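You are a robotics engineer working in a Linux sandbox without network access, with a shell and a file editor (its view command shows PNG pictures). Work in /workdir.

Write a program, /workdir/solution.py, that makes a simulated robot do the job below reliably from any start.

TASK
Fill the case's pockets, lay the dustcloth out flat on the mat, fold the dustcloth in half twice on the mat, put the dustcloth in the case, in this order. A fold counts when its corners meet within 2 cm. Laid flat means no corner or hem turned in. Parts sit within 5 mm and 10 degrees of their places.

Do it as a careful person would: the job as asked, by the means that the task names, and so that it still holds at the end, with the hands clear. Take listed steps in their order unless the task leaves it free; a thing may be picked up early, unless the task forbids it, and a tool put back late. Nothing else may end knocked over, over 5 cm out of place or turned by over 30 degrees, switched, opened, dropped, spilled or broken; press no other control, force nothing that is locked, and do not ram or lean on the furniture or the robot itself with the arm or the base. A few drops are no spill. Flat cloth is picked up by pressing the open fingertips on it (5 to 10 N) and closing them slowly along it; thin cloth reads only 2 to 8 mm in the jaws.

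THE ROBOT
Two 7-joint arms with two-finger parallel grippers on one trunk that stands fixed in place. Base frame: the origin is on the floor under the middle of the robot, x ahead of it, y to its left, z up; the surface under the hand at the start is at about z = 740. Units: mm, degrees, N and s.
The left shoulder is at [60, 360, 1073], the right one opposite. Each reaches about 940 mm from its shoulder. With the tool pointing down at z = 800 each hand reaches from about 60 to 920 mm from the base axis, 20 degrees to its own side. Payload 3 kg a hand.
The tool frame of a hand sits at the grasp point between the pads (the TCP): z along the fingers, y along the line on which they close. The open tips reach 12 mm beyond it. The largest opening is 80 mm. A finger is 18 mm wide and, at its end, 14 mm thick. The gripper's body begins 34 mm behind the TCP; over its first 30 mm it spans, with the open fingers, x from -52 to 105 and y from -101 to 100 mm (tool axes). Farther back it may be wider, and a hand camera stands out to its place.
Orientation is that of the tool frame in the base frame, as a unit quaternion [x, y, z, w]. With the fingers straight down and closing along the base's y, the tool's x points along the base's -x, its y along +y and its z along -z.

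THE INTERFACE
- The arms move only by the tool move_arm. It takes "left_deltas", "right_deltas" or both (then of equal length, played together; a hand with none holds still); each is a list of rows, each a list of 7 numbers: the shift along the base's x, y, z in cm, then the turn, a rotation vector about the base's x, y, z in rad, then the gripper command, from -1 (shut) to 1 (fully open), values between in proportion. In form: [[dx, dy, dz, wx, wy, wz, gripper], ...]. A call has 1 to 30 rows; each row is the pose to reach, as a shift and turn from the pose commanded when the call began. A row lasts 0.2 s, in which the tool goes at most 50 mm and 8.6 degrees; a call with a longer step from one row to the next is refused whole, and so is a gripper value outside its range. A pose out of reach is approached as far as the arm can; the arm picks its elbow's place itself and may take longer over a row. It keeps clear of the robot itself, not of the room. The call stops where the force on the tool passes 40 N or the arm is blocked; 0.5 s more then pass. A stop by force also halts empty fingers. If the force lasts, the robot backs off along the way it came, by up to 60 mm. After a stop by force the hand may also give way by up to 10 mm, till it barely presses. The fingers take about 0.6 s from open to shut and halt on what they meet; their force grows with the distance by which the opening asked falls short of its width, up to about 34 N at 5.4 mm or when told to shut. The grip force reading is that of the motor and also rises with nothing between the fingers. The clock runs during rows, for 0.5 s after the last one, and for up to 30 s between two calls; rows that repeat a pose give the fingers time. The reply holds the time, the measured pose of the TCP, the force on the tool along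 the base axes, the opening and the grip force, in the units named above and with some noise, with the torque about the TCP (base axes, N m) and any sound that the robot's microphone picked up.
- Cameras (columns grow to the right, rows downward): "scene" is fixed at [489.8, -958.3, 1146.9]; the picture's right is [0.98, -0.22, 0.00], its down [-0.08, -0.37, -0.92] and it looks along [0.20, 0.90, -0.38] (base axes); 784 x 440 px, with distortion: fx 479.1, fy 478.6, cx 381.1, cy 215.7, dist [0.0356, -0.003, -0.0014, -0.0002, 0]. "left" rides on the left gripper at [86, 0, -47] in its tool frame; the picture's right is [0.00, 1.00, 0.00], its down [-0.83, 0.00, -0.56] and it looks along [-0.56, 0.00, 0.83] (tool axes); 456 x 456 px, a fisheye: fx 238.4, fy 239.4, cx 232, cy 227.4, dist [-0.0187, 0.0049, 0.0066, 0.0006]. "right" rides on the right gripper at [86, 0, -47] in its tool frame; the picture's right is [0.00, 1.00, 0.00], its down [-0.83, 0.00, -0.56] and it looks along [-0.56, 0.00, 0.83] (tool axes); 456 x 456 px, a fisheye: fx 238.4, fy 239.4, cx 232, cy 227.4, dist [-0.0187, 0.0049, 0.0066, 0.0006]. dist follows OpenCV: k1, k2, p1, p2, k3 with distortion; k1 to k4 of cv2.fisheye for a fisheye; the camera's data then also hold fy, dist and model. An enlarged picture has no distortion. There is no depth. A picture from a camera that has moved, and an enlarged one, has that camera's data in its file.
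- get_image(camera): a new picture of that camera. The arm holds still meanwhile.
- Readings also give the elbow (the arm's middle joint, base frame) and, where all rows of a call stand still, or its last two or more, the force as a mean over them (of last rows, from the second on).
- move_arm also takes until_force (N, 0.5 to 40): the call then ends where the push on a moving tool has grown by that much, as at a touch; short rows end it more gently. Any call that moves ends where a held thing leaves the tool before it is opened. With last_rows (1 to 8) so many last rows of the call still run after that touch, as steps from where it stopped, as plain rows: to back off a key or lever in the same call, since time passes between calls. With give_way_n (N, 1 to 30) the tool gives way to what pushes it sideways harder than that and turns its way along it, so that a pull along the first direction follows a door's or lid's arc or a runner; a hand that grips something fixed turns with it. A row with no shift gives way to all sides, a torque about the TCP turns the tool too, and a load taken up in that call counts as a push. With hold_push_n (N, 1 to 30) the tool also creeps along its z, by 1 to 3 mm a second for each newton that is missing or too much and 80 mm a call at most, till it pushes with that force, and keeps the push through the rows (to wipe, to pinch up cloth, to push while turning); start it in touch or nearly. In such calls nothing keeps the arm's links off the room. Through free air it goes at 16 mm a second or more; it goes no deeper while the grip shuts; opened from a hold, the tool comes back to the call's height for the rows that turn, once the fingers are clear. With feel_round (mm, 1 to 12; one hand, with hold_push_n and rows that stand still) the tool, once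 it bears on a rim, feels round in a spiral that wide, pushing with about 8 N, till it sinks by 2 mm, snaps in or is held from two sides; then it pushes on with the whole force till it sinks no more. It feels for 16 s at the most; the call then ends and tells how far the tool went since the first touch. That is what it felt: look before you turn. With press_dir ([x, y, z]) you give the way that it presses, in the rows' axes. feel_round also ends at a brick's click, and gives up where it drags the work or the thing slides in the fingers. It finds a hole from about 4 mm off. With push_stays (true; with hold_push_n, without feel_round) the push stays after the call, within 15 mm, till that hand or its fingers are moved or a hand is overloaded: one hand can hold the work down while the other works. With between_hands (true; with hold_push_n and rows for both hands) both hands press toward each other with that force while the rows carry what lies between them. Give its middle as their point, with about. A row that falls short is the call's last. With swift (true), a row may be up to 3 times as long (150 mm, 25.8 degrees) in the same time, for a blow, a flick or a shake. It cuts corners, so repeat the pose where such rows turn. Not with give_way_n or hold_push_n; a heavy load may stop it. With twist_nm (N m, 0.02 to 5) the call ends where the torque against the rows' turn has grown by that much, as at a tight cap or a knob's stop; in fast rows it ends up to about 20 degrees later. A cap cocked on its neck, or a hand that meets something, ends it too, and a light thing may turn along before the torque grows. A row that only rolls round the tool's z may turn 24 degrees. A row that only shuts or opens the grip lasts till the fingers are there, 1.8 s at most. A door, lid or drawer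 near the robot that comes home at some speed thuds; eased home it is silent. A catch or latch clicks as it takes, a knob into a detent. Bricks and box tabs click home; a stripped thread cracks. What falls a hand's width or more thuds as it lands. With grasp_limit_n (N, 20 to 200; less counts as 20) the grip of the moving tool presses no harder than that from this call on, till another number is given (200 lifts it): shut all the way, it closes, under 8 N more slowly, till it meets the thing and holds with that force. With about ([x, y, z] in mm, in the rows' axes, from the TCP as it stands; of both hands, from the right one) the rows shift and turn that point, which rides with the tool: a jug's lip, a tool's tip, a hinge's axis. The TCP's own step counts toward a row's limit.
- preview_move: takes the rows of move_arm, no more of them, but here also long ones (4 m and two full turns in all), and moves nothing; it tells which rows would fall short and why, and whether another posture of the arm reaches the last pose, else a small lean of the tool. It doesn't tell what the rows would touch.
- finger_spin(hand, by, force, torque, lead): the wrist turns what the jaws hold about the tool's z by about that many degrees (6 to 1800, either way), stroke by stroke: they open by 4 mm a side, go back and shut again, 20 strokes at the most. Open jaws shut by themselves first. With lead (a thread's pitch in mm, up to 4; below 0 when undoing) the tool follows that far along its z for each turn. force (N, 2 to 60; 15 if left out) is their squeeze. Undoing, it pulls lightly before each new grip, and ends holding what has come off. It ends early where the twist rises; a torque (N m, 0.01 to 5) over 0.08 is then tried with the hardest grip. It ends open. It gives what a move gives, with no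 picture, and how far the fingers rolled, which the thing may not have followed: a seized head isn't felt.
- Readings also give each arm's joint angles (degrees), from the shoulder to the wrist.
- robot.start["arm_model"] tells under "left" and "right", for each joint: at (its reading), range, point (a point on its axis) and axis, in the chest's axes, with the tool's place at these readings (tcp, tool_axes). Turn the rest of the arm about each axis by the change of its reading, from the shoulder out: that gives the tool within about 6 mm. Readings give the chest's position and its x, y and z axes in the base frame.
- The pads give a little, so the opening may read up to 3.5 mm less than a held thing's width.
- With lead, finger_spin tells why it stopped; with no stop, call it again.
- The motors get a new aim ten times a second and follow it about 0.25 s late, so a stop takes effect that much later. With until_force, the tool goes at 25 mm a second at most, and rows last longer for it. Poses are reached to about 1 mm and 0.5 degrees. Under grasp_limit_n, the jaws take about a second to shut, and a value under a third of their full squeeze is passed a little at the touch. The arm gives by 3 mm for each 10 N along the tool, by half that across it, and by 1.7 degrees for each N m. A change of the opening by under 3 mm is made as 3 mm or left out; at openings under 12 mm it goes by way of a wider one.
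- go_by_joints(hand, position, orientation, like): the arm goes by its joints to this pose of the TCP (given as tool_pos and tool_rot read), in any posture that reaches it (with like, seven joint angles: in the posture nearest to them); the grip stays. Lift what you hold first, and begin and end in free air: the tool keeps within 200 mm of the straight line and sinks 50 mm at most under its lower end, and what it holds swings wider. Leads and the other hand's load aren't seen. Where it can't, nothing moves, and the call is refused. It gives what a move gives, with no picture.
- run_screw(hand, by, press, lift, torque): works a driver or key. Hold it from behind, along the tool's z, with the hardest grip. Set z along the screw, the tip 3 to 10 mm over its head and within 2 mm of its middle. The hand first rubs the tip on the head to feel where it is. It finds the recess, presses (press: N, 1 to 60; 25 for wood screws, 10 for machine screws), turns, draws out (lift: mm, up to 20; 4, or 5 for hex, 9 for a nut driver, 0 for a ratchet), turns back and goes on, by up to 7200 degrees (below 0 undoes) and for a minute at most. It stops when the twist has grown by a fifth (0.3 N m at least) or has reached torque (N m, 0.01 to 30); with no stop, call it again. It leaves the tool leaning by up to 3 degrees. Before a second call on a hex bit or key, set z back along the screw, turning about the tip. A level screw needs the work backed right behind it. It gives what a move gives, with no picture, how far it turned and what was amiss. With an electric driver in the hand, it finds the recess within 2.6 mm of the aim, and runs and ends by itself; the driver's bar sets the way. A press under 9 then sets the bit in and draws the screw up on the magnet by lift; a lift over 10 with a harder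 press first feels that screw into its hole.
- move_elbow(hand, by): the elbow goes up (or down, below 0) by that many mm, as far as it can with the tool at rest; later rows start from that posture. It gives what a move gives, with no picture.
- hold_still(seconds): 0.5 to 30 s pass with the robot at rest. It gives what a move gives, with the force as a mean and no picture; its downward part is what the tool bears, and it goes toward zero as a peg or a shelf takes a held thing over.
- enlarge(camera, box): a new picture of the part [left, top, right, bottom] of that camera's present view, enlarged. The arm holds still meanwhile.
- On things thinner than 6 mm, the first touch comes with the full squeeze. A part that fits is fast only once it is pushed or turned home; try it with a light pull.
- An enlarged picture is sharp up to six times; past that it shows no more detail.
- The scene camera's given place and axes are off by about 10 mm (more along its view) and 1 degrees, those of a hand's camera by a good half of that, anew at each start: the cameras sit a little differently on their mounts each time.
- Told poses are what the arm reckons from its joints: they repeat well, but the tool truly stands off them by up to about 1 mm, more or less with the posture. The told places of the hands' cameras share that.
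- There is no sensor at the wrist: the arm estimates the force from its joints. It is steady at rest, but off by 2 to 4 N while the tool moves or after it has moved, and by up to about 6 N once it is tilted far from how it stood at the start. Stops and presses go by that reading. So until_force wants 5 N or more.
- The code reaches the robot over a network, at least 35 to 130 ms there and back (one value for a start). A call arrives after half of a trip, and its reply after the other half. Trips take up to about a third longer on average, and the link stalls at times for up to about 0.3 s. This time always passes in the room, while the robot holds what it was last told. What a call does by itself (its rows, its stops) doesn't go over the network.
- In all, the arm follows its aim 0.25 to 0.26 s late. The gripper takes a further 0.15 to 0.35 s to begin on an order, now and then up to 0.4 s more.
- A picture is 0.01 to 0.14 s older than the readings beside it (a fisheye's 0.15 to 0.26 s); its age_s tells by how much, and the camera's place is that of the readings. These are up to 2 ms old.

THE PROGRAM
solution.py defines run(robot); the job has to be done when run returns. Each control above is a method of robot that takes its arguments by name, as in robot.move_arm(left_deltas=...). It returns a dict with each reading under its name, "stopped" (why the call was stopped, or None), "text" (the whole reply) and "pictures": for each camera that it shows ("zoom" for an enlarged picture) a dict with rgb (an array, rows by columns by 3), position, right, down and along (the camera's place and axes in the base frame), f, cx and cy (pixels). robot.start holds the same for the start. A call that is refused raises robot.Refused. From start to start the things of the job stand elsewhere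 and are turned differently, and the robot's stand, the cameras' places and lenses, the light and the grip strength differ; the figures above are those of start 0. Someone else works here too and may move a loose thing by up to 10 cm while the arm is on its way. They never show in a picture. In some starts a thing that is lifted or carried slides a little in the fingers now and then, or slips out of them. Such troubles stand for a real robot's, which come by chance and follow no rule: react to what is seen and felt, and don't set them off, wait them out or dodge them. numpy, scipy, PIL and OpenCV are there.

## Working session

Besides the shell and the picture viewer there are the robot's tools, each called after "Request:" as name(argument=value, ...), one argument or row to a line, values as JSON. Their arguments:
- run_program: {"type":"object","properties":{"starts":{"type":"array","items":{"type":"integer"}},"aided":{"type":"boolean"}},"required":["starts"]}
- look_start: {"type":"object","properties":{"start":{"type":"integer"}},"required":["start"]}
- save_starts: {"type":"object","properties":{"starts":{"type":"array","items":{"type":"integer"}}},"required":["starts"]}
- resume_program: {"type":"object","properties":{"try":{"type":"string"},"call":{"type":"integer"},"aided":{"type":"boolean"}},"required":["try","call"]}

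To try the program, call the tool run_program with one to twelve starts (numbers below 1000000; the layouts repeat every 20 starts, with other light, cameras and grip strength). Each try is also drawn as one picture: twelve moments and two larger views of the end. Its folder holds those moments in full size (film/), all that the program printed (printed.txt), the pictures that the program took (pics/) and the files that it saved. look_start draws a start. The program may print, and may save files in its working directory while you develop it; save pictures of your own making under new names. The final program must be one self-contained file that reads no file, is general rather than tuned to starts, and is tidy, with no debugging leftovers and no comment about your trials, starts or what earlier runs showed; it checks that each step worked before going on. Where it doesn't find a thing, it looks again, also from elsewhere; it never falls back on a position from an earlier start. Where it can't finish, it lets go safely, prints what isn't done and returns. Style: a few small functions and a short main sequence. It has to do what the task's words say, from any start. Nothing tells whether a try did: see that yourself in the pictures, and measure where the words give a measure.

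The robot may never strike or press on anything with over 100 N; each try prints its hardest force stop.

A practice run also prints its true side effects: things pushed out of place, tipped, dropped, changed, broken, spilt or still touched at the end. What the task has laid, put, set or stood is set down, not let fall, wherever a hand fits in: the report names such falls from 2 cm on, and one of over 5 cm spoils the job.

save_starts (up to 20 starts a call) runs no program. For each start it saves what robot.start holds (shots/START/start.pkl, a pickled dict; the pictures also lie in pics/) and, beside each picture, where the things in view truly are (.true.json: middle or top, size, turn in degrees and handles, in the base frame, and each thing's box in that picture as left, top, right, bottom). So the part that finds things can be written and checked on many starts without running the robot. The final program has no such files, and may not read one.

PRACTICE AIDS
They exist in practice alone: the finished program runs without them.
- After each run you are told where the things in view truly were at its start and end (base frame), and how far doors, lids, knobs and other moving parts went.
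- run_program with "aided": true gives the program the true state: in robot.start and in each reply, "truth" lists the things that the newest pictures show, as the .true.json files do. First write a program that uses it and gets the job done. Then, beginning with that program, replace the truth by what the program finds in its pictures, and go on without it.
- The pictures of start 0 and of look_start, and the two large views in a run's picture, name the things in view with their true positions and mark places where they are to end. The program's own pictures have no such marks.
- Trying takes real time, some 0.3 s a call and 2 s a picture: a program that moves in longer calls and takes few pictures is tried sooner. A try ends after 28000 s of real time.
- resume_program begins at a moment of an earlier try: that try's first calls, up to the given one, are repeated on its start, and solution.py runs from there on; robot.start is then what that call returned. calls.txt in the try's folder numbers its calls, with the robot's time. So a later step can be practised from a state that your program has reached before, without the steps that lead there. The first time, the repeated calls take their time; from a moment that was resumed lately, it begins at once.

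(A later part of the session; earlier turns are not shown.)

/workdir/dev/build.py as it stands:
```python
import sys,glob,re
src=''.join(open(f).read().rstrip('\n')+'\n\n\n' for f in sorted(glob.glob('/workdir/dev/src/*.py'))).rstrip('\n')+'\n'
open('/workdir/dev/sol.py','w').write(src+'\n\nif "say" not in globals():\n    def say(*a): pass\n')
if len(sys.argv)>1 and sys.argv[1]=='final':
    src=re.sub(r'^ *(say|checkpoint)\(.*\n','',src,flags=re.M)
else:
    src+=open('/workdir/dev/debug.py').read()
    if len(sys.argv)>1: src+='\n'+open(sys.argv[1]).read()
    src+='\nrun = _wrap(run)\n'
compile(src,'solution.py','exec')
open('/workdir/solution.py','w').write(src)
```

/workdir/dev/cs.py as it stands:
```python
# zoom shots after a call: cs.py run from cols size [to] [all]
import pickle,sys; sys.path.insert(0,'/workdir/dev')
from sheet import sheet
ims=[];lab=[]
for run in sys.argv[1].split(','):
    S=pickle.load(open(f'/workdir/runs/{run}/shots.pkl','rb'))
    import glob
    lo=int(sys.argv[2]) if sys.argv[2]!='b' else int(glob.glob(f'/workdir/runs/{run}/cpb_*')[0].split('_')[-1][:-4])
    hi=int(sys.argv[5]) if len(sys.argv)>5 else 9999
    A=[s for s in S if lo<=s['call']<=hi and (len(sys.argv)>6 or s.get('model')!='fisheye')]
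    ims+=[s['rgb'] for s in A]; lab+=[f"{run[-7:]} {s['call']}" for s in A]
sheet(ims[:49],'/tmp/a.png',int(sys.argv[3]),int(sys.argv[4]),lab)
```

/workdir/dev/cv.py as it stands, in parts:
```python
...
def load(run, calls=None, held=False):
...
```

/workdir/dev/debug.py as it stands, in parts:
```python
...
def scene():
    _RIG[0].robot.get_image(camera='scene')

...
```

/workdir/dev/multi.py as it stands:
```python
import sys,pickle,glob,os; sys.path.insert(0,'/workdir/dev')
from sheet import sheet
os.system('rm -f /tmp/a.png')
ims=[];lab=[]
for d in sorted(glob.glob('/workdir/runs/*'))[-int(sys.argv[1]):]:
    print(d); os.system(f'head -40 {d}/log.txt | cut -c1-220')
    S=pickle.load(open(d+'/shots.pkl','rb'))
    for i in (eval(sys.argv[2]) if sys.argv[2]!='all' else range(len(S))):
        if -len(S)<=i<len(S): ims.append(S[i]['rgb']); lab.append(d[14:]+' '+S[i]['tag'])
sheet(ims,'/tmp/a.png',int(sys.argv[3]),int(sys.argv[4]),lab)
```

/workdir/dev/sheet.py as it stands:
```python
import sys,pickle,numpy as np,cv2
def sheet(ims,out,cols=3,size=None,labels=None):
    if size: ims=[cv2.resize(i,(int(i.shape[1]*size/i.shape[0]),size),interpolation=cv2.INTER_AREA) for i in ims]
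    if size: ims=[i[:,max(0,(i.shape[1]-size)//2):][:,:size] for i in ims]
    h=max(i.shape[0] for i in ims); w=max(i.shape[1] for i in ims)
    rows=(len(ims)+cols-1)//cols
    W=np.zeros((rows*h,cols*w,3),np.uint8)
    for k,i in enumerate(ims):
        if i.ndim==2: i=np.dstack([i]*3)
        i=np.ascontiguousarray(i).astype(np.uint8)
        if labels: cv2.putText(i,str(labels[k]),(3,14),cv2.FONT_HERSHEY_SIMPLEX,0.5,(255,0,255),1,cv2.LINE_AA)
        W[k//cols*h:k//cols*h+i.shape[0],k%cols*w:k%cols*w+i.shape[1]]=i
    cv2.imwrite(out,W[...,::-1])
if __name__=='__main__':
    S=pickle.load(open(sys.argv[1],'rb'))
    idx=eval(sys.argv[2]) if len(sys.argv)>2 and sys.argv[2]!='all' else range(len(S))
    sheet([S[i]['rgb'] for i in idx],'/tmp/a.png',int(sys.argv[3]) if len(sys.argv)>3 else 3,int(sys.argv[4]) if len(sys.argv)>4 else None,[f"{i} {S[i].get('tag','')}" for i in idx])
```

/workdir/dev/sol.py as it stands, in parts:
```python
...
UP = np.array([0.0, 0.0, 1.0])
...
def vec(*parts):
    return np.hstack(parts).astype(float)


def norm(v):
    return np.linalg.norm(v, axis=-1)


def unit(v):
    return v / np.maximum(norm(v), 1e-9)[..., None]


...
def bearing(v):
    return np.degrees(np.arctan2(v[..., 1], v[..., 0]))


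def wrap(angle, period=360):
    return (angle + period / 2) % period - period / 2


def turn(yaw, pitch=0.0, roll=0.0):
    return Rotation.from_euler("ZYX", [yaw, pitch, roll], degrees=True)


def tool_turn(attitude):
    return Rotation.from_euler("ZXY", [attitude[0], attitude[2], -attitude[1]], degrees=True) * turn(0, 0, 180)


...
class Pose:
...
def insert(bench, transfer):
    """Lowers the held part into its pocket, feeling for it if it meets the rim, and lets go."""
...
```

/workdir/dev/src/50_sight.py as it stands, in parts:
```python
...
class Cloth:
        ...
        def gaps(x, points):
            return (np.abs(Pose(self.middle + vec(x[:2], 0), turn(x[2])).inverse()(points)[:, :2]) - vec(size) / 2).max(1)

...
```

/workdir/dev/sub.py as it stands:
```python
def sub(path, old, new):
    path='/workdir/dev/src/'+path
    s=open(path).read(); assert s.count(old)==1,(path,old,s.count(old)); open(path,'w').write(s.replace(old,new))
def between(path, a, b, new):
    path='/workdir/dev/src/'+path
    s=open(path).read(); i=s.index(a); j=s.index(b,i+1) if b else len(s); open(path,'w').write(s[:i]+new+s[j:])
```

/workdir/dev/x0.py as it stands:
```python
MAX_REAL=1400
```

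Request:
resume_program(
  try="113_start0",
  call=293,
  aided=true,
)

```text
start 0: the program ran to its end; ended at 620 s after 14 calls; force stops 0; side effects: none; picture: runs/121_start0/film.png
truly, at the start (base frame, mm): grease pot middle [825.0, -180.0, 763.0], turned -66.0 degrees; thread lock bottle middle [665.0, -59.0, 782.0], turned 81.0 degrees; tape roll middle [706.0, 16.0, 754.0], turned 122.0 degrees; wax stick middle [729.0, -178.0, 773.0], turned 35.0 degrees; bit box middle [864.0, -99.0, 756.0], turned 4.0 degrees; short screwdriver middle [653.0, -189.0, 756.0], turned -157.0 degrees; dustcloth middle [688.0, 324.0, 758.0], its own corners [[596.0, 329.0, 741.0], [684.0, 242.0, 741.0], [751.0, 237.0, 741.0], [733.0, 454.0, 741.0]], 28% lying open; mat top [745.0, -50.0, 742.0], turned -90.0 degrees; case top [676.0, -410.0, 744.0], turned -90.0 degrees; blue kit case middle [750.0, -410.0, 763.0], turned -90.0 degrees
truly, at the end (base frame, mm): grease pot middle [888.0, -326.0, 793.0], turned -115.0 degrees; thread lock bottle middle [895.0, -399.0, 812.0], turned 57.0 degrees; tape roll middle [814.0, -334.0, 784.0], turned 82.0 degrees; wax stick middle [813.0, -405.0, 803.0], turned 10.0 degrees; bit box middle [813.0, -483.0, 786.0], turned -90.0 degrees; short screwdriver middle [891.0, -480.0, 794.0], turned 140.0 degrees; dustcloth middle [677.0, -435.0, 747.0], its own corners [[594.0, -363.0, 745.0], [595.0, -362.0, 745.0], [598.0, -360.0, 749.0], [598.0, -368.0, 752.0]], 26% lying open; mat top [745.0, -50.0, 742.0], turned -90.0 degrees; case top [676.0, -410.0, 744.0], turned -90.0 degrees; blue kit case middle [750.0, -410.0, 763.0], turned -90.0 degrees
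```

```bash
cd /workdir; python3 dev/multi.py 2 "[-1]" 3 600 | grep -v elbow; python3 dev/cs.py 113_start12,113_start11 344 3 600 480 >/dev/null; grep -E "cloth \[|packet|strip|shut 22|hooked|in bay" runs/113_start12/log.txt | sed -n '/cpstrip/,$p' | head -n 12 | cut -c1-200
```

```text
restored /workdir/runs/113_start0/cppacket_293.pkl 0.2645751311064816
[293 t583.1] variant {'inside': 16, 'opening': 40}
[297 t592.9] down [648.4  -5.7 757.1] [-1.9 -0.1  4.3]
[299 t597.8] shut 22 ('right', 3.4)
[300 t597.8] T bitten [[798, 73, 743], [797, 70, 744], [802, 67, 746], [797, 71, 750]] 8
[307 t617.8] [[583, -368, 745], [587, -367, 745], [589, -364, 747], [587, -365, 751]] [4, 7, 8, 4, 6, 5]
real 97 cpu 1
restored /workdir/runs/113_start0/cppacket_293.pkl 0.2645751311064816
[293 t583.1] variant {'inside': 26, 'opening': 46}
[297 t593.5] down [655.2  -5.6 756.2] [-0.6 -1.5  5.8]
[299 t599.5] shut 22 ('right', 2.8)
[300 t599.5] T bitten [[801, 72, 743], [800, 70, 744], [805, 67, 746], [796, 70, 750]] 10
[307 t619.5] [[594, -363, 745], [595, -362, 745], [598, -360, 749], [598, -368, 752]] [1, 6, 9, 5, 10, 9]
real 85 cpu 1
/workdir/runs/120_start0
/workdir/runs/121_start0
[329 t685.4] CHECKPOINT cpstrip 329
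[334 t691.2] cloth [660.1  14.8 743. ] 50 ([[800, -68, 750], [803, -71, 750], [511, -69, 730], [507, -72, 734]], 0.5, [4, 290, 293, 293, 296, 6])
[334 t691.2] strip 803.0 [104. -74.] [106. -73.]
[339 t705.6] hooked 2.1 2.7
[344 t720.4] CHECKPOINT cppacket 344
[353 t733.8] cloth [733.   14.7 743. ] 27 ([[799, -70, 744], [800, -74, 743], [806, -69, 746], [813, -69, 743]], 0.26, [4, 7, 14, 8, 14, 8])
[353 t733.8] packet 5.9 [733.3  14.8 743. ] 1.3 [ 6.3 10.1] 18.3
[357 t746.9] shut 22 ('right', 2.5)
[366 t768.2] cloth [ 678.3 -335.2  743. ] 27 ([[763, -264, 747], [766, -263, 745], [770, -288, 748], [762, -260, 753]], 0.25, [4, 25, 7, 25, 9, 30])
[366 t768.2] packet 12.1 [ 676.4 -334.5  743. ] 89.0 [15.8  8.6] 33.5
[366 t768.2] in bay [ -1. -11.]
[374 t780.6] cloth [ 678.4 -335.4  743. ] 27 ([[763, -264, 747], [766, -263, 745], [770, -288, 748], [762, -260, 753]], 0.25, [4, 25, 7, 25, 9, 30])
```

View /tmp/a.png

```text
read_image /tmp/a.png failed: ret.returncode=1, ret.stderr=b'convert: the picture is 1800x4200 pixels; each side may be at most 4096\n'
```

```bash
cd /workdir; sed -n '/cpflat 269/,$p' runs/113_start5/log.txt | head -n 32 | cut -c1-330; grep -n "" runs/113_start5/calls.txt | sed -n '283,292p' | cut -c1-250
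```

```text
[269 t536.5] CHECKPOINT cpflat 269
[269 t536.5] slide [ 578.2  153.6  570.3 -196.3] [ 525.5  115.   525.5 -235. ] [ 0. 22.] [-20.  22.]
[271 t542.3] press [-9.3  3.5 17.1] [0.2 0.6 2.7]
[272 t545.4] slid [ 2.   1.  13.2] [ 1.   2.6 11.2]
[277 t551.2] cloth [681.2 -50.9 743. ] 102 ([[828, -227, 748], [825, 129, 744], [533, 118, 749], [535, -229, 746]], 0.99, [356, 454, 293, 292, 461, 347])
[277 t551.2] at edge? 5.3 [681.1 -51.1 743. ] 1.0 [672. -60.   0.]
[277 t551.2] slide [ 531.5  121.2  537.8 -228.7] [ 525.5  115.   525.5 -235. ] [ 0. 22.] [ 0. 22.]
[279 t557.7] press [-1.5  0.5  5.9] [-3.  -0.8 11.3]
[280 t560.9] slid [ 1.3  2.2 12.2] [ 1.1  2.2 12.4]
[281 t562.2] elbow right 63.1
[282 t563.7] elbow right 46.1 [  40.3   31.3  -27.2  142.5  -31.3  -13.4 -129.3]
[286 t568.3] cloth [673.  -56.9 743. ] 102 ([[817, -234, 748], [819, 121, 743], [527, 114, 749], [524, -232, 748]], 0.98, [355, 453, 293, 292, 460, 346])
[286 t568.3] at edge? 4.5 [673. -57. 743.] 0.2 [672. -60.   0.]
   [text] 288 ['left hand ..(row 3: the arm would meet the other arm; short by 20.0 mm and 0.0 degrees)']
[288 t574.1] mishap a pose was out of reach
   [text] 290 ['left hand ..(row 1: the arm would meet the other arm; short by 26.0 mm and 0.0 degrees)']
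[296 t586.3] cloth [672.7 -56.7 743. ] 102 ([[817, -234, 748], [819, 121, 743], [527, 114, 749], [524, -232, 748]], 0.98, [355, 453, 293, 292, 460, 346])
[296 t586.3] flat? 4.5 [672.7 -56.8 743. ] 0.1 41.0
[296 t586.3] slide [ 818.8  118.6  819.6 -231.4] [ 876.5  145.   876.5 -205. ] [ 0. 22.] [-40.  34.]
[298 t592.8] press [-2.6  0.7  3.5] [-3.  -1.7  4.6]
[299 t596.0] slid [-5.4 -2.5  6.8] [-6.4 -1.9  7.6]
[304 t602.0] cloth [724.1 -34.6 743. ] 102 ([[873, -209, 748], [871, 144, 743], [580, 136, 752], [579, -212, 750]], 1.0, [353, 453, 294, 291, 460, 348])
[304 t602.0] flat? 5.7 [724.3 -34.7 743. ] 0.6 -10.7
[305 t603.9] CHECKPOINT cpflat 305
[305 t603.9] slide [ 576.1  138.9  579.5 -211.1] [ 525.5  115.   525.5 -235. ] [ 0. 22.] [-20.  22.]
[307 t609.6] press [1.6 0.3 3.4] [0.1 0.8 3.6]
[308 t612.8] slid [ 3.4  2.3 14.9] [ 2.4  1.1 12.7]
[313 t618.5] cloth [679.3 -59.5 743. ] 102 ([[823, -238, 748], [826, 118, 744], [532, 115, 747], [530, -234, 748]], 1.0, [356, 457, 293, 294, 460, 349])
[313 t618.5] at edge? 5.0 [679.5 -59.5 743. ] -0.2 [672. -60.   0.]
   [text] 315 ['left hand ..(row 3: the arm would meet the other arm; short by 18.0 mm and 0.0 degrees)']
[315 t623.9] mishap a pose was out of reach
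   [text] 317 ['left hand ..(row 1: the arm would meet the other arm; short by 26.0 mm and 0.0 degrees)']
283:283 567.3 s move_arm
284:284 568.3 s hold_still
285:285 568.4 s get_image
286:286 568.9 s enlarge
287:287 572.4 s move_arm
288:288 574.1 s move_arm
289:289 575.8 s move_arm
290:290 576.6 s move_arm
291:291 578.3 s move_arm
292:292 581.7 s move_arm
```

```bash
cd /workdir && sed -n '/cpflat/,$p' runs/113_start2/log.txt | head -n 22 | cut -c1-380; cat dev/layouts.py; python3 - <<'EOF'
import sys; sys.path.insert(0,'/workdir/dev')
import json,glob
for n in range(20):
    f=glob.glob(f'/workdir/shots/{n}/pics/*scene.true.json')
    if not f: print(n,'none'); continue
    t=json.load(open(f[0])); t=t if isinstance(t,list) else t.get('things',t)
    m=[x for x in t if x['name']=='mat']
    print(n, m and (m[0].get('top') or m[0].get('centre')), end='; ')
EOF
```

```text
[502 t1083.2] CHECKPOINT cpflat 502
[502 t1083.2] slide [ 582.7  156.7  576.4 -193.3] [ 523.5  115.   523.5 -235. ] [ 0. 22.] [-0. 22.]
[504 t1089.0] press [-1.6 -0.9  5.6] [-5.3 -1.1 12.3]
[505 t1092.2] slid [ 2.1  1.6 13.3] [ 3.3  3.7 13.4]
   [text] 507 ['right hand..t 5, 6 at its end (1 is at the shoulder); short by 18.0 mm and 1.0 degrees)']
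[507 t1095.5] mishap a pose was out of reach
   [text] 510 ['right hand..nt 5, 6 at its end (1 is at the shoulder); short by 7.0 mm and 0.0 degrees)']
   [text] 511 ['right hand..t 5, 6 at its end (1 is at the shoulder); short by 18.0 mm and 6.0 degrees)']
   [text] 512 ['right hand..t 5, 6 at its end (1 is at the shoulder); short by 32.0 mm and 1.0 degrees)']
   [text] 515 ['right hand..nt 5, 6 at its end (1 is at the shoulder); short by 7.0 mm and 0.0 degrees)']
   [text] 516 ['right hand..t 5, 6 at its end (1 is at the shoulder); short by 18.0 mm and 6.0 degrees)']
   [text] 517 ['right hand..t 5, 6 at its end (1 is at the shoulder); short by 18.0 mm and 6.0 degrees)']
real 1300 cpu 77
import sys,json,glob,pickle; sys.path.insert(0,'/workdir/dev')
import numpy as np, sol
from sol import *
np.set_printoptions(suppress=True,linewidth=200,precision=1)
class FakeRobot:
    def __init__(s,start): s.start=start
def things(n):
    T={}
    for f in glob.glob(f'/workdir/shots/{n}/pics/*.true.json'):
        d=json.load(open(f))
        for t in (d if isinstance(d,list) else d['things']): T[t['name']]=t
    return T
def bench_of(n):
    T=things(n); b=Bench(Rig(FakeRobot(pickle.load(open(f'/workdir/shots/{n}/start.pkl','rb')))))
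    b.mat=Pose(vec(T['mat']['top']),turn(0)); b.case=Pose(vec(T['case']['top'][0]+74,T['case']['top'][1],740),turn(0)); b.edge_x,b.wall_y=530,b.mat.at[1]+574
    for p in PARTS:
        t=T[p.name]; c=vec(t['centre'])
        if p is DRIVER:
            rot=turn(t['yaw']-90,90); b.parts[p]=Pose(c-rot.apply([0,0,45]),rot); b.parts[p].at[2]+=742-b.parts[p](p.body)[:,2].min()
        else: b.parts[p]=Pose(vec(c[:2],742),turn(t['yaw']+90))
    return b
if __name__=='__main__':
    for n in range(20):
        b=bench_of(n); print(n,b.rig.right.shoulder,bearing(b.parts[DRIVER].rot.apply(-UP)).round(),b.parts[BOX].yaw.round(), things(n)['case']['yaw'], things(n)['mat']['yaw'])
0 [745.0, -50.0, 742.0]; 1 [745.0, -50.0, 742.0]; 2 [745.0, -50.0, 742.0]; 3 [745.0, -50.0, 742.0]; 4 [745.0, -50.0, 742.0]; 5 [745.0, -50.0, 742.0]; 6 [745.0, -50.0, 742.0]; 7 [745.0, -50.0, 742.0]; 8 [745.0, -50.0, 742.0]; 9 [745.0, -50.0, 742.0]; 10 [745.0, -50.0, 742.0]; 11 [745.0, 50.0, 742.0]; 12 [745.0, 50.0, 742.0]; 13 [745.0, -50.0, 742.0]; 14 [745.0, -50.0, 742.0]; 15 [745.0, -50.0, 742.0]; 16 [745.0, -50.0, 742.0]; 17 [745.0, -50.0, 742.0]; 18 [745.0, -50.0, 742.0]; 19 [745.0, -50.0, 742.0]; 
```

```bash
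cd /workdir && python3 - <<'EOF'
import pickle,numpy as np
np.set_printoptions(suppress=True,precision=2)
s=pickle.load(open('shots/0/start.pkl','rb'))
m=s['arm_model']['right']
print(m.keys() if isinstance(m,dict) else type(m))
for k,v in m.items(): print(k,v)
for n in range(20):
    s=pickle.load(open(f'shots/{n}/start.pkl','rb')); print(n,s['chest position'],s['chest axes'][0])
EOF
grep -h "\[text\]" runs/11[0-3]_start*/log.txt | cut -c1-140 | sed 's/[0-9.]\+ mm and.*//; s/\[text\] [0-9]*//' | sort | uniq -c | sort -rn | head -20
```

```text
dict_keys(['at', 'range', 'point', 'axis', 'slides', 'tcp', 'tool_axes'])
at [11.27, 3.39, 5.19, 123.45, -0.39, 53.23, 16.7]
range [[-164.0, 164.0], [-99.0, 99.0], [-164.0, 164.0], [6.0, 174.0], [-164.0, 164.0], [-33.0, 179.0], [-209.0, 119.0]]
point [[60.0, -360.0, 0.0], [60.0, -360.0, 0.0], [78.3, -356.3, 315.4], [157.3, -333.0, 310.6], [499.3, -231.1, 146.5], [499.3, -231.1, 146.5], [583.5, -205.9, 39.4]]
axis [[0.0, 0.0, 1.0], [-0.1955, 0.9807, 0.0], [0.058, 0.0116, 0.9982], [-0.2832, 0.959, 0.0054], [0.7668, 0.2298, -0.5994], [-0.2871, 0.9579, -0.0001], [-0.0008, -0.0003, -1.0]]
slides [False, False, False, False, False, False, False]
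tcp [583.4, -205.9, -60.6]
tool_axes [[-1.0, 0.0003, 0.0008], [0.0003, 1.0, -0.0003], [-0.0008, -0.0003, -1.0]]
0 [0.1, 0.1, 1072.8] [1.0, -0.0004, 0.0]
1 [-0.1, -0.1, 1073.0] [1.0, 0.0, 0.0]
2 [-0.0, -0.0, 1073.0] [1.0, -0.0004, 0.0]
3 [0.0, 0.1, 1073.1] [1.0, -0.0004, 0.0]
4 [0.1, 0.0, 1072.9] [1.0, -0.0004, 0.0]
5 [-0.2, -0.0, 1073.1] [1.0, -0.0004, 0.0]
6 [-0.1, 0.1, 1072.9] [1.0, -0.0004, 0.0]
7 [0.0, -0.1, 1073.0] [1.0, -0.0004, 0.0]
8 [0.1, -0.0, 1073.1] [1.0, 0.0, 0.0]
9 [-0.1, -0.1, 1072.9] [1.0, -0.0004, 0.0]
10 [0.0, 0.0, 1073.1] [1.0, -0.0004, 0.0]
11 [-0.3, -0.1, 1073.1] [1.0, -0.0004, 0.0]
12 [0.2, -0.1, 1073.0] [1.0, 0.0, 0.0]
13 [-0.0, 0.0, 1073.0] [1.0, 0.0, 0.0]
14 [0.0, 0.1, 1073.1] [1.0, -0.0004, 0.0]
15 [-0.1, 0.0, 1073.1] [1.0, -0.0004, 0.0]
16 [0.2, -0.2, 1072.9] [1.0, 0.0, 0.0]
17 [-0.1, 0.0, 1072.9] [1.0, -0.0004, 0.0]
18 [-0.0, -0.1, 1072.8] [1.0, -0.0004, 0.0]
19 [0.0, 0.0, 1072.9] [1.0, -0.0004, 0.0]
      5     ['right hand..t 5, 6 at its end (1 is at the shoulder); short by 
      3     ['left hand ..(row 3: the arm would meet the other arm; short by 
      3     ['left hand ..(row 1: the arm would meet the other arm; short by 
      2     ['right hand..t 2, 5 at its end (1 is at the shoulder); short by 
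      2     ['right hand..nt 5, 6 at its end (1 is at the shoulder); short by 
      1     ['the left f..the left forearm leant on something, up to 8 N']
      1     ['the left f..the left forearm leant on something, up to 7 N']
      1     ['heard: thu..heard: thud']
```

```bash
cd /workdir && cat > dev/ik.py <<'EOF'
import sys,pickle; sys.path.insert(0,'/workdir/dev')
import numpy as np
from sol import *
np.set_printoptions(suppress=True,precision=1,linewidth=200)
S=pickle.load(open('/workdir/shots/0/start.pkl','rb'))
def fk(name,q):
    m=S['arm_model'][name]; P=Pose(np.zeros(3),turn(0)); pts=[]
    for a,p,ax,x in zip(m['at'],m['point'],m['axis'],q):
        pts.append(P(p)); R=Rotation.from_rotvec(np.radians(x-a)*unit(vec(ax))); P=P*Pose(vec(p)-R.apply(p),R)
    c=vec(S['chest position'])
    return Pose(P(m['tcp'])+c,P.rot*Rotation.from_matrix(np.array(m['tool_axes']).T)),np.array(pts)+c
def ik(name,at,att,side=0):
    sh=vec(60,360 if name=='left' else -360,1073); R=tool_turn(att); sw=unit(np.cross(UP,at-R.apply(207*UP)-sh))
    def res(q):
        T,pts=fk(name,q)
        return vec(T.at-at,(T.rot*R.inv()).as_rotvec()*300,((pts[3]-sh)@sw-side)*0.3,q[4]*0.001)
    b=bearing(at-sh); mid=b+(135 if name=='left' else -135)
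    r=least_squares(res,[b,40,0,90,0,40,-45-wrap(att[0]-mid)]); return r.x,r.cost
if __name__=='__main__':
    for name,at,att in [('right',(541,-215,752),(0,22,0)),('right',(541,-215,752),(-20,22,0)),('right',(541,-215,752),(0,10,0)),('right',(600,-175,752),(0,22,0)),('left',(541,95,752),(0,22,0)),('left',(537,-57,752),(0,20,0)),('right',(537,57,752),(0,20,0)),
       ('left',(510,30,935),(0,20,0)),('right',(541,-115,752),(0,22,0)),('right',(600,-350,760),(0,20,0)),('right',(700,-100,770),(20,50,0)),('right',(813,-400,800),(0,70,0))]:
        print(name,at,att,*ik(name,vec(at),att))
EOF
python3 dev/ik.py; grep -h "\[text\].*2, 5" -B4 -A2 runs/113_start2/log.txt | cut -c1-220
```

```text
right (541, -215, 752) (0, 22, 0) [  15.4   35.9   13.4  137.3   53.4  -21.2 -209.6] 0.0014278454492950374
right (541, -215, 752) (-20, 22, 0) [ 28.7  32.6 -17.4 130.4 -88.5   3.3 -56.6] 0.0039143551761022235
right (541, -215, 752) (0, 10, 0) [  19.7   30.3   -4.7  138.9  -16.     1.3 -148.2] 0.00012783525469242435
right (600, -175, 752) (0, 22, 0) [ 26.5  38.6 -15.1 122.3 -70.   -3.5 -93. ] 0.0024502565830915655
left (541, 95, 752) (0, 22, 0) [ 28.9  44.5  15.2 111.9 103.8 -24.7 109.1] 0.005392275087152576
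left (537, -57, 752) (0, 20, 0) [ 48.4  42.4  -8.7 112.9 -36.8  12.7 257.9] 0.0006778870117681268
right (537, 57, 752) (0, 20, 0) [  48.4   42.3   -8.7  112.9  -36.9   12.7 -102.1] 0.0006809990595406409
left (510, 30, 935) (0, 20, 0) [ 229.3   -8.5 -192.8  135.1  -26.7   22.7  240.4] 0.00035678337845458907
right (541, -115, 752) (0, 22, 0) [ 36.6  36.  -16.5 125.  -83.3  -0.6 -71.7] 0.0034697211354739587
right (600, -350, 760) (0, 20, 0) [   3.8   34.    -7.7  135.6  -27.8  -10.7 -153.6] 0.0003869613409127027
right (700, -100, 770) (20, 50, 0) [  22.4   54.5    1.2  111.9    5.1  -36.4 -182.8] 1.2806035595258573e-05
right (813, -400, 800) (0, 70, 0) [  -3.8   66.7   -1.2   93.5   -5.7  -50.4 -176.8] 1.6242095529718523e-05
[186 t327.8] gripped 24.6 26.0 [ 0.2 -0.3 -0.1] [ 0.1  1.2 -1.7]
[190 t340.4] pocket thread lock bottle 3 0.8 [ 893.9 -484.9  786. ] -0.1 expected [ 892.9 -485.3  786. ]
[190 t340.4] elbow right -110.3
[191 t341.5] elbow right -110.3 [ -42.9   86.5   60.1   53.1 -163.9    6.   -82.2]
   [text] 195 ['right hand..t 2, 5 at its end (1 is at the shoulder); short by 13.0 mm and 1.0 degrees)']
[195 t348.8] mishap a pose was out of reach
[195 t348.8] elbow right -148.6
--
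[214 t396.6] gripped 24.6 26.0 [-0.3  0.1  0.2] [-0.5  1.2 -0.8]
[218 t408.9] pocket thread lock bottle 3 0.8 [ 894. -485.  786.] -0.1 expected [ 893.9 -484.9  786. ]
[218 t408.9] elbow right -112.3
[219 t409.9] elbow right -112.3 [ -43.3   87.6   61.7   53.  -163.6    6.2  -84.4]
   [text] 223 ['right hand..t 2, 5 at its end (1 is at the shoulder); short by 12.0 mm and 1.0 degrees)']
[223 t416.6] mishap a pose was out of reach
[223 t416.6] elbow right -150.7
```

```bash
cd /workdir && grep -E "flat\?|cloth \[|mishap|grasp|stretch" runs/113_start1/log.txt | cut -c1-190 | sed -n '1,40p'; python3 dev/cs.py 113_start1 255 3 600 330
```

```text
[140 t210.6] mishap stopped in row 5 (right hand): the held thing left the tool; the commanded pose is now the measured one
[190 t301.4] cloth [704.7 339.2 743. ] 28 ([[600, 328, 741], [695, 259, 741], [737, 260, 741], [759, 448, 741]], 0.27, [117, 153, 199, 42, 200, 189])
[190 t301.4] flat? 265.1 [659.5 476.1 743. ] -29.0 303.0
[191 t303.5] grasp ('left', array([752., 288., -83.,   0.]))
[206 t351.4] cloth [679.7 113.5 743. ] 40 ([[737, -72, 743], [665, 82, 743], [671, 341, 774], [642, 50, 743]], 0.37, [170, 419, 155, 261, 39, 294])
[206 t351.4] grasp ('right', array([725., -43., -66.,   0.]))
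[214 t379.1] stretch 367.8 406.6 2.4 2.4
[223 t395.5] cloth [658.4 -17.2 743. ] 51 ([[574, -252, 751], [791, 8, 743], [597, 201, 751], [776, -48, 743]], 0.51, [339, 454, 287, 274, 58, 307])
[223 t395.5] flat? 223.4 [587.1 -34.5 743. ] -45.4 41.2
[223 t395.5] grasp ('left', array([761.,  18.,  51.,   0.])) ('right', array([ 589., -224., -112.,    0.]))
[234 t434.1] stretch 296.5 311.6 2.1 2.4
[240 t447.9] cloth [729.8 -15.9 743. ] 85 ([[893, -192, 760], [854, 125, 743], [595, 156, 749], [626, -184, 754]], 0.83, [320, 458, 267, 261, 384, 341])
[240 t447.9] flat? 29.5 [737.3 -18.4 743. ] 0.4 -2.4
[240 t447.9] grasp ('left', array([625., 144.,  85.,   0.])) ('right', array([ 657., -177.,  -82.,    0.]))
[249 t477.2] stretch 320.8 334.3 2.1 2.1
[255 t491.7] cloth [629.3 -42.8 743. ] 68 ([[722, -227, 748], [737, 117, 743], [527, 141, 656], [516, -189, 652]], 0.7, [344, 427, 230, 229, 388, 330])
[263 t509.7] cloth [719.8 -24.7 743. ] 102 ([[870, -202, 747], [869, 147, 743], [574, 154, 745], [586, -188, 753]], 0.98, [349, 463, 284, 295, 439, 342])
[263 t509.7] flat? 9.9 [719.8 -25.9 743. ] -0.0 -4.8
[263 t509.7] grasp ('left', array([606., 142.,  88.,   0.])) ('right', array([ 619., -189.,  -89.,    0.]))
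[275 t542.8] stretch 330.3 332.7 1.8 1.8
[281 t557.3] cloth [630.2 -37.7 743. ] 70 ([[721, -223, 748], [737, 130, 743], [528, 145, 655], [517, -188, 652]], 0.72, [353, 426, 228, 227, 397, 333])
[289 t575.5] cloth [721.2 -25.9 743. ] 102 ([[874, -201, 746], [868, 146, 743], [574, 152, 743], [591, -190, 753]], 0.98, [347, 463, 283, 294, 436, 343])
[289 t575.5] flat? 10.9 [721.2 -26.9 743. ] 0.3 -6.7
[289 t575.5] grasp ('left', array([606., 140.,  90.,   0.])) ('right', array([ 621., -189.,  -88.,    0.]))
[297 t602.2] stretch 327.7 330.9 2.4 2.1
[303 t617.3] cloth [631.2 -38.8 743. ] 70 ([[721, -224, 748], [737, 130, 743], [527, 143, 656], [516, -187, 652]], 0.72, [354, 425, 229, 228, 397, 330])
[311 t635.2] cloth [720.6 -26.4 743. ] 102 ([[871, -202, 748], [868, 148, 743], [572, 151, 744], [588, -190, 753]], 1.0, [350, 463, 283, 296, 439, 341])
[311 t635.2] flat? 9.7 [720.4 -27.5 743. ] 0.5 -7.0
[311 t635.2] grasp ('left', array([604., 138.,  90.,   0.])) ('right', array([ 619., -191.,  -89.,    0.]))
[324 t673.6] stretch 328.6 331.3 1.8 2.1
[330 t688.2] cloth [631.1 -37.9 743. ] 70 ([[721, -223, 748], [738, 132, 743], [526, 143, 654], [516, -188, 652]], 0.73, [355, 425, 229, 230, 400, 331])
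[338 t706.2] cloth [722.4 -27.4 743. ] 102 ([[875, -202, 748], [869, 146, 743], [574, 149, 744], [592, -193, 753]], 0.99, [348, 462, 283, 295, 438, 343])
[338 t706.2] flat? 9.7 [722.4 -28.3 743. ] 0.5 -8.0
[338 t706.2] grasp ('left', array([606., 138.,  90.,   0.])) ('right', array([ 623., -191.,  -87.,    0.]))
[346 t738.0] stretch 329.0 330.9 2.1 2.1
[352 t752.2] cloth [631.4 -38.9 743. ] 70 ([[721, -222, 749], [738, 130, 743], [528, 142, 655], [516, -189, 653]], 0.72, [352, 423, 229, 228, 399, 331])
[360 t770.4] cloth [720.8 -26.4 743. ] 102 ([[873, -201, 748], [868, 146, 743], [573, 150, 743], [590, -191, 753]], 0.99, [347, 462, 283, 295, 437, 342])
[360 t770.4] flat? 10.0 [720.9 -27.3 743. ] 0.4 -7.0
[360 t770.4] grasp ('left', array([606., 139.,  90.,   0.])) ('right', array([ 622., -192.,  -89.,    0.]))
[368 t794.2] stretch 332.8 333.8 1.8 1.8
```

View /tmp/a.png

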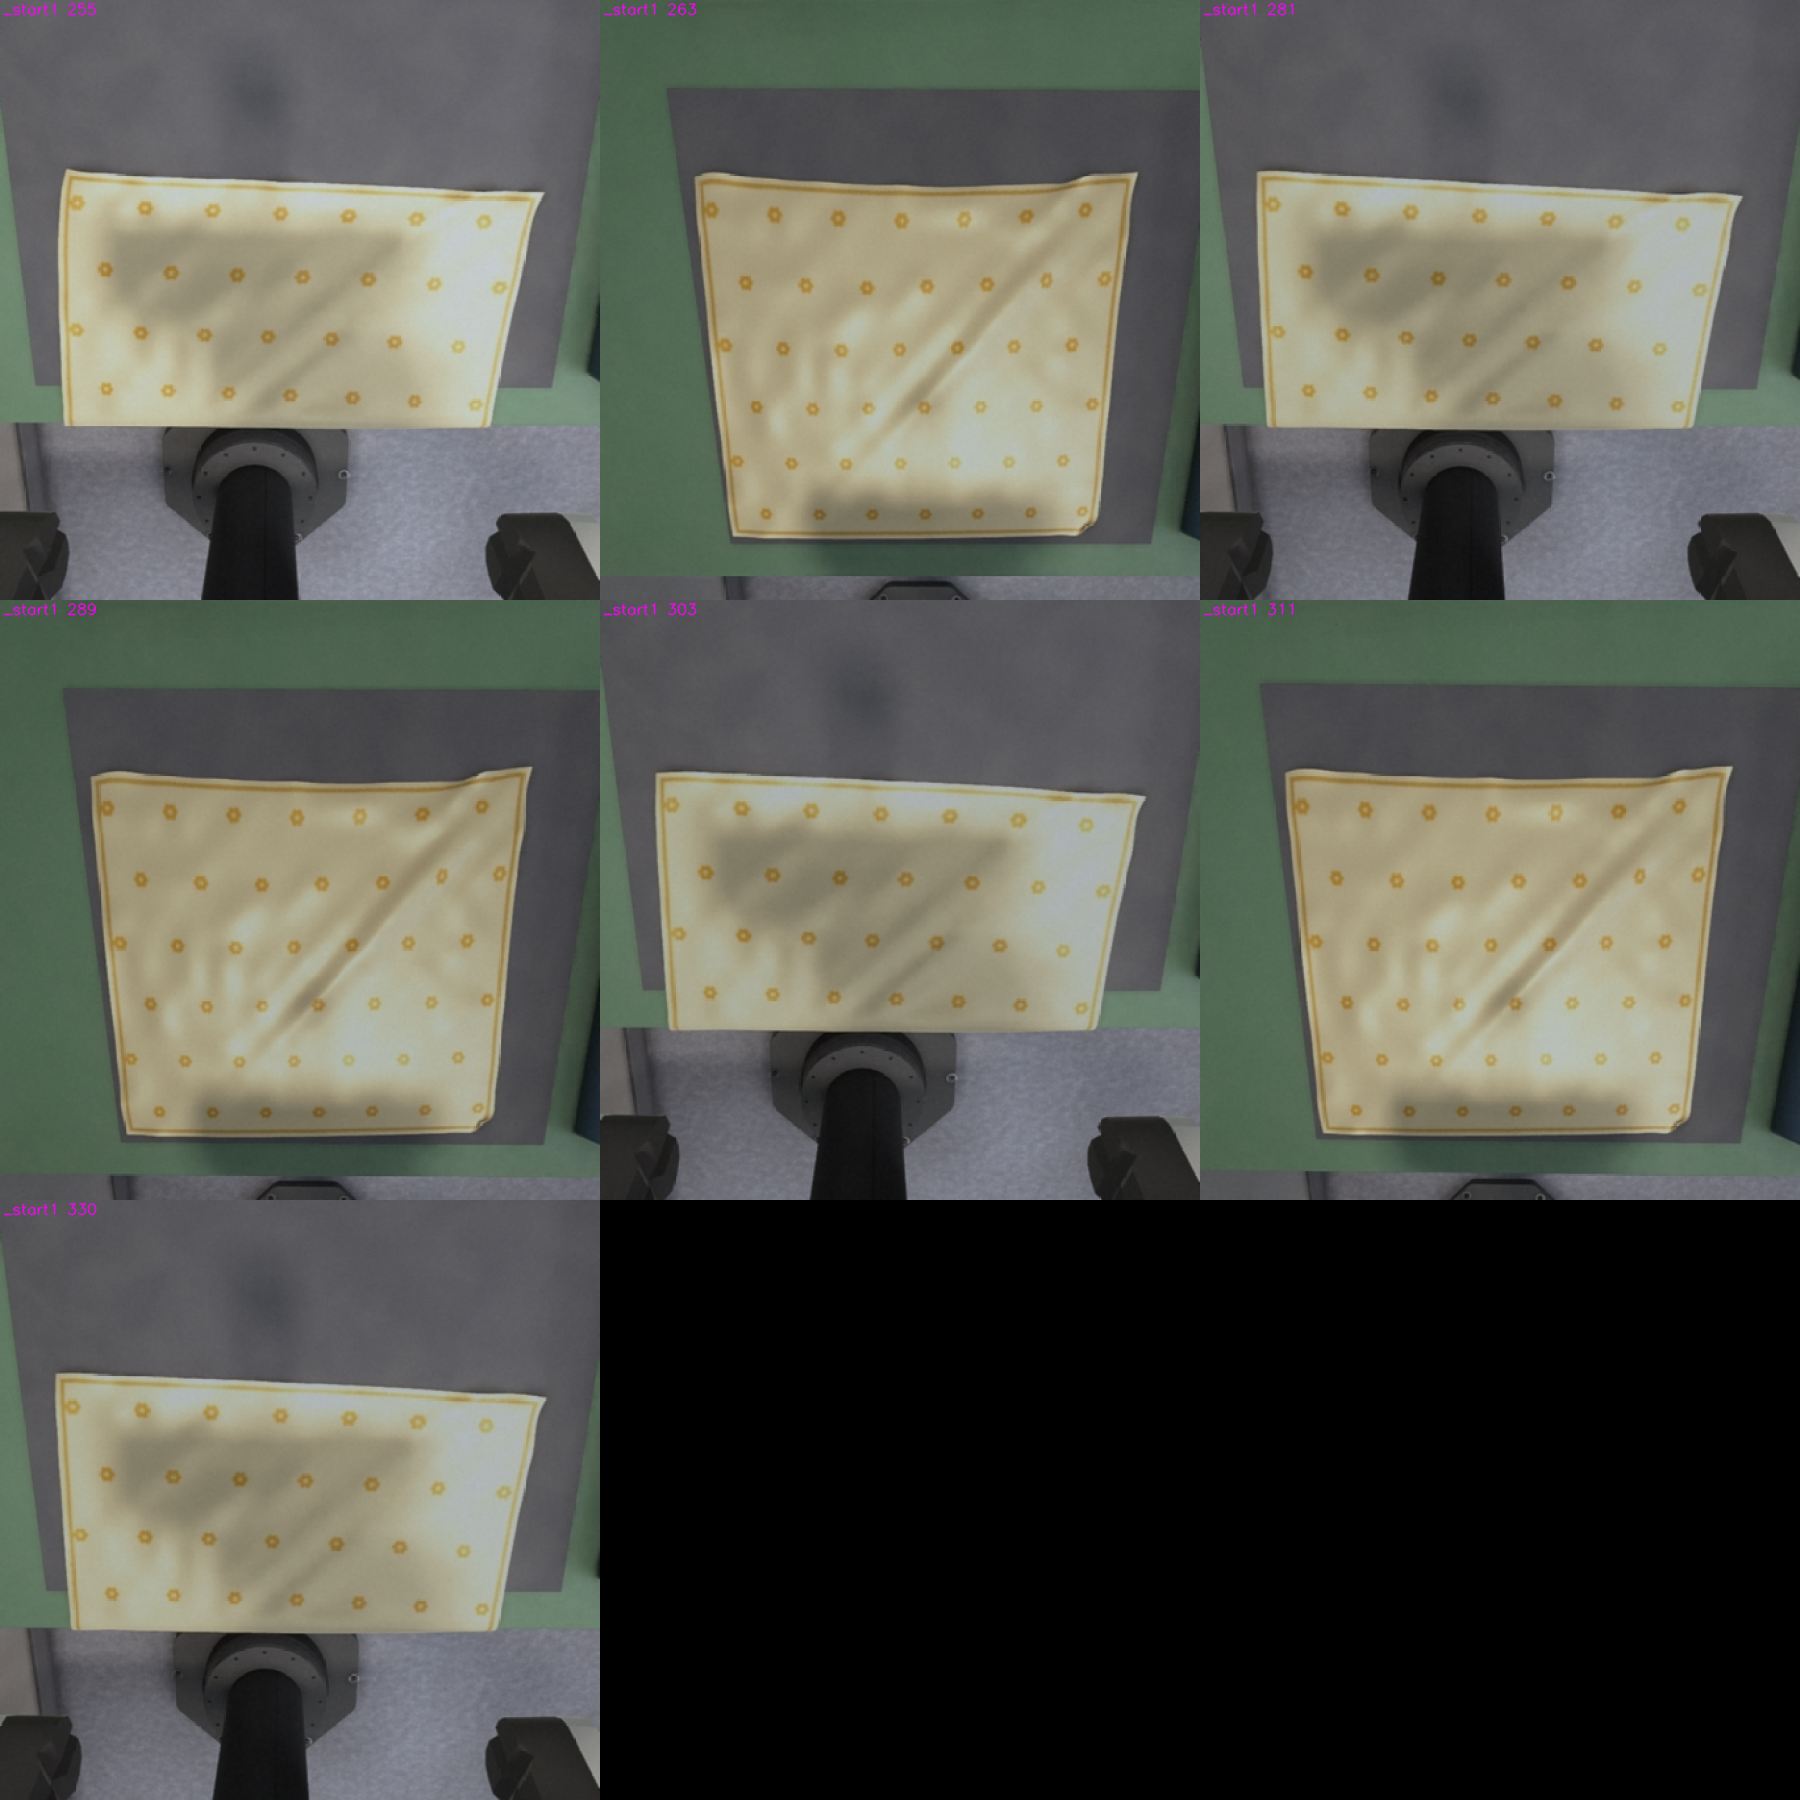

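```bash
cd /workdir && cat dev/cv.py | head -40; python3 - <<'EOF'
import sys; sys.path.insert(0,'/workdir/dev')
from sub import *
between('50_sight.py','''        corner_gaps = norm(''','''

def out_of_sight''','''        return pose, np.abs(gaps(best, self.outline)).max()

    def corner_near(self, point):
        """Where the two edges that run toward a point would meet, and by how much the cloth falls short of that."""
        nearest, edges = np.argmin(norm(self.outline - point)), []
        for side in 1, -1:
            stretch = self.outline[(nearest + side * np.arange(14, 45)) % len(self.outline), :2]
            normal = np.linalg.svd(stretch - stretch.mean(0))[2][1]
            edges.append(vec(normal, normal @ stretch.mean(0)))
        corner = vec(np.linalg.lstsq(np.array(edges)[:, :2], np.array(edges)[:, 2], rcond=0.1)[0], self.middle[2])
        return corner, ((corner - self.outline) @ unit(corner - self.middle)).min()
''')
EOF
python3 dev/build.py dev/x0.py
```

```text
# offline cloth perception: cv.py run[,run] calls|all cols size
import pickle,sys,glob; sys.path.insert(0,'/workdir/dev')
import sol; from sol import *
from sheet import sheet
sol.say=lambda *a: None
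class FakeRobot: pass
def load(run, calls=None, held=False):
    S=pickle.load(open(f'/workdir/runs/{run}/shots.pkl','rb'))
    cps=sorted(glob.glob(f'/workdir/runs/{run}/cpb_*')) or sorted(glob.glob(f'/workdir/runs/{run}/cp*pkl')) or [open(f'/workdir/runs/{run}/log.txt').readline().split()[1]]
    cp=pickle.load(open(cps[0],'rb')); lo=cp['call'] if 'cpb' in cps[0] else 0
    for s in S:
        if s['call']<=lo or s.get('model')=='fisheye' or s['cam']=='scene' or (calls and s['call'] not in calls): continue
        rb=FakeRobot(); rb.start=dict(s['read']); rb.start['chest position']=[0,0,1073]
        bench=Bench(Rig(rb)); P=lambda a: Pose(a[0],Rotation.from_quat(a[1]))
        bench.mat,bench.case=P(cp['mat']),P(cp['case']); bench.parts={p:P(cp['parts'][p.name]) for p in PARTS if p.name in cp['parts']}
        bench.edge_x,bench.wall_y=cp['table']
        hand=getattr(bench.rig,s['cam']); other=bench.rig.other(hand)
        if other.reading('width')<6 and other.pose.at[2]<850 and not held: continue
        view=View(s,s['mount'],cp['hands'][s['cam']][1])
        spot=vec(hand.pose(LENS+380*GAZE)[:2],743); plan=Plan(spot,290,380,1.0)
        cloth=find_cloth(bench,view,plan,other)
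        t=[t for t in s['truth'] or [] if t['name']=='dustcloth']
        if cloth: yield s,bench,cloth,(np.array(t[0]['own_corners'],float) if t else None)
def draw(cloth,corners=None,extra=(),half=250):
    plan=Plan(vec(cloth.middle[:2],743),half*0.8,half,1.0); im=np.ascontiguousarray(cloth.view.sample(plan.points))
    I=lambda p: tuple(int(round(v)) for v in plan.pixels(vec(p[:2],743)))
    for p in cloth.outline[::2]: cv2.circle(im,I(p),0,(255,0,0),1)
    for t in cloth.tips: cv2.circle(im,I(t.at),4,(0,0,255),1); cv2.line(im,I(t.at),I(t.at+18*heading(t.way)),(0,0,255),1); cv2.putText(im,'%.1f'%t.likeness,I(t.at+24*heading(t.way)+[0,10,0]),0,0.4,(255,255,255),1)
    if corners is not None:
        for c in corners: cv2.drawMarker(im,I(c),(0,160,0),cv2.MARKER_TILTED_CROSS,9,1)
    for pts,col in extra:
        for p in pts: cv2.circle(im,I(p),1,col,-1)
    return im
def show(ims,labs,cols,out='/tmp/a.png'): sheet(ims,out,cols,None,labs)
if __name__=='__main__':
    ims=[];labs=[]
    for run in sys.argv[1].split(','):
        for s,bench,cloth,c in load(run,None if sys.argv[2]=='all' else eval(sys.argv[2])):
            extra=[]
            for ends in combinations(sorted(cloth.tips,key=lambda t:-t.at[1]),2):
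```

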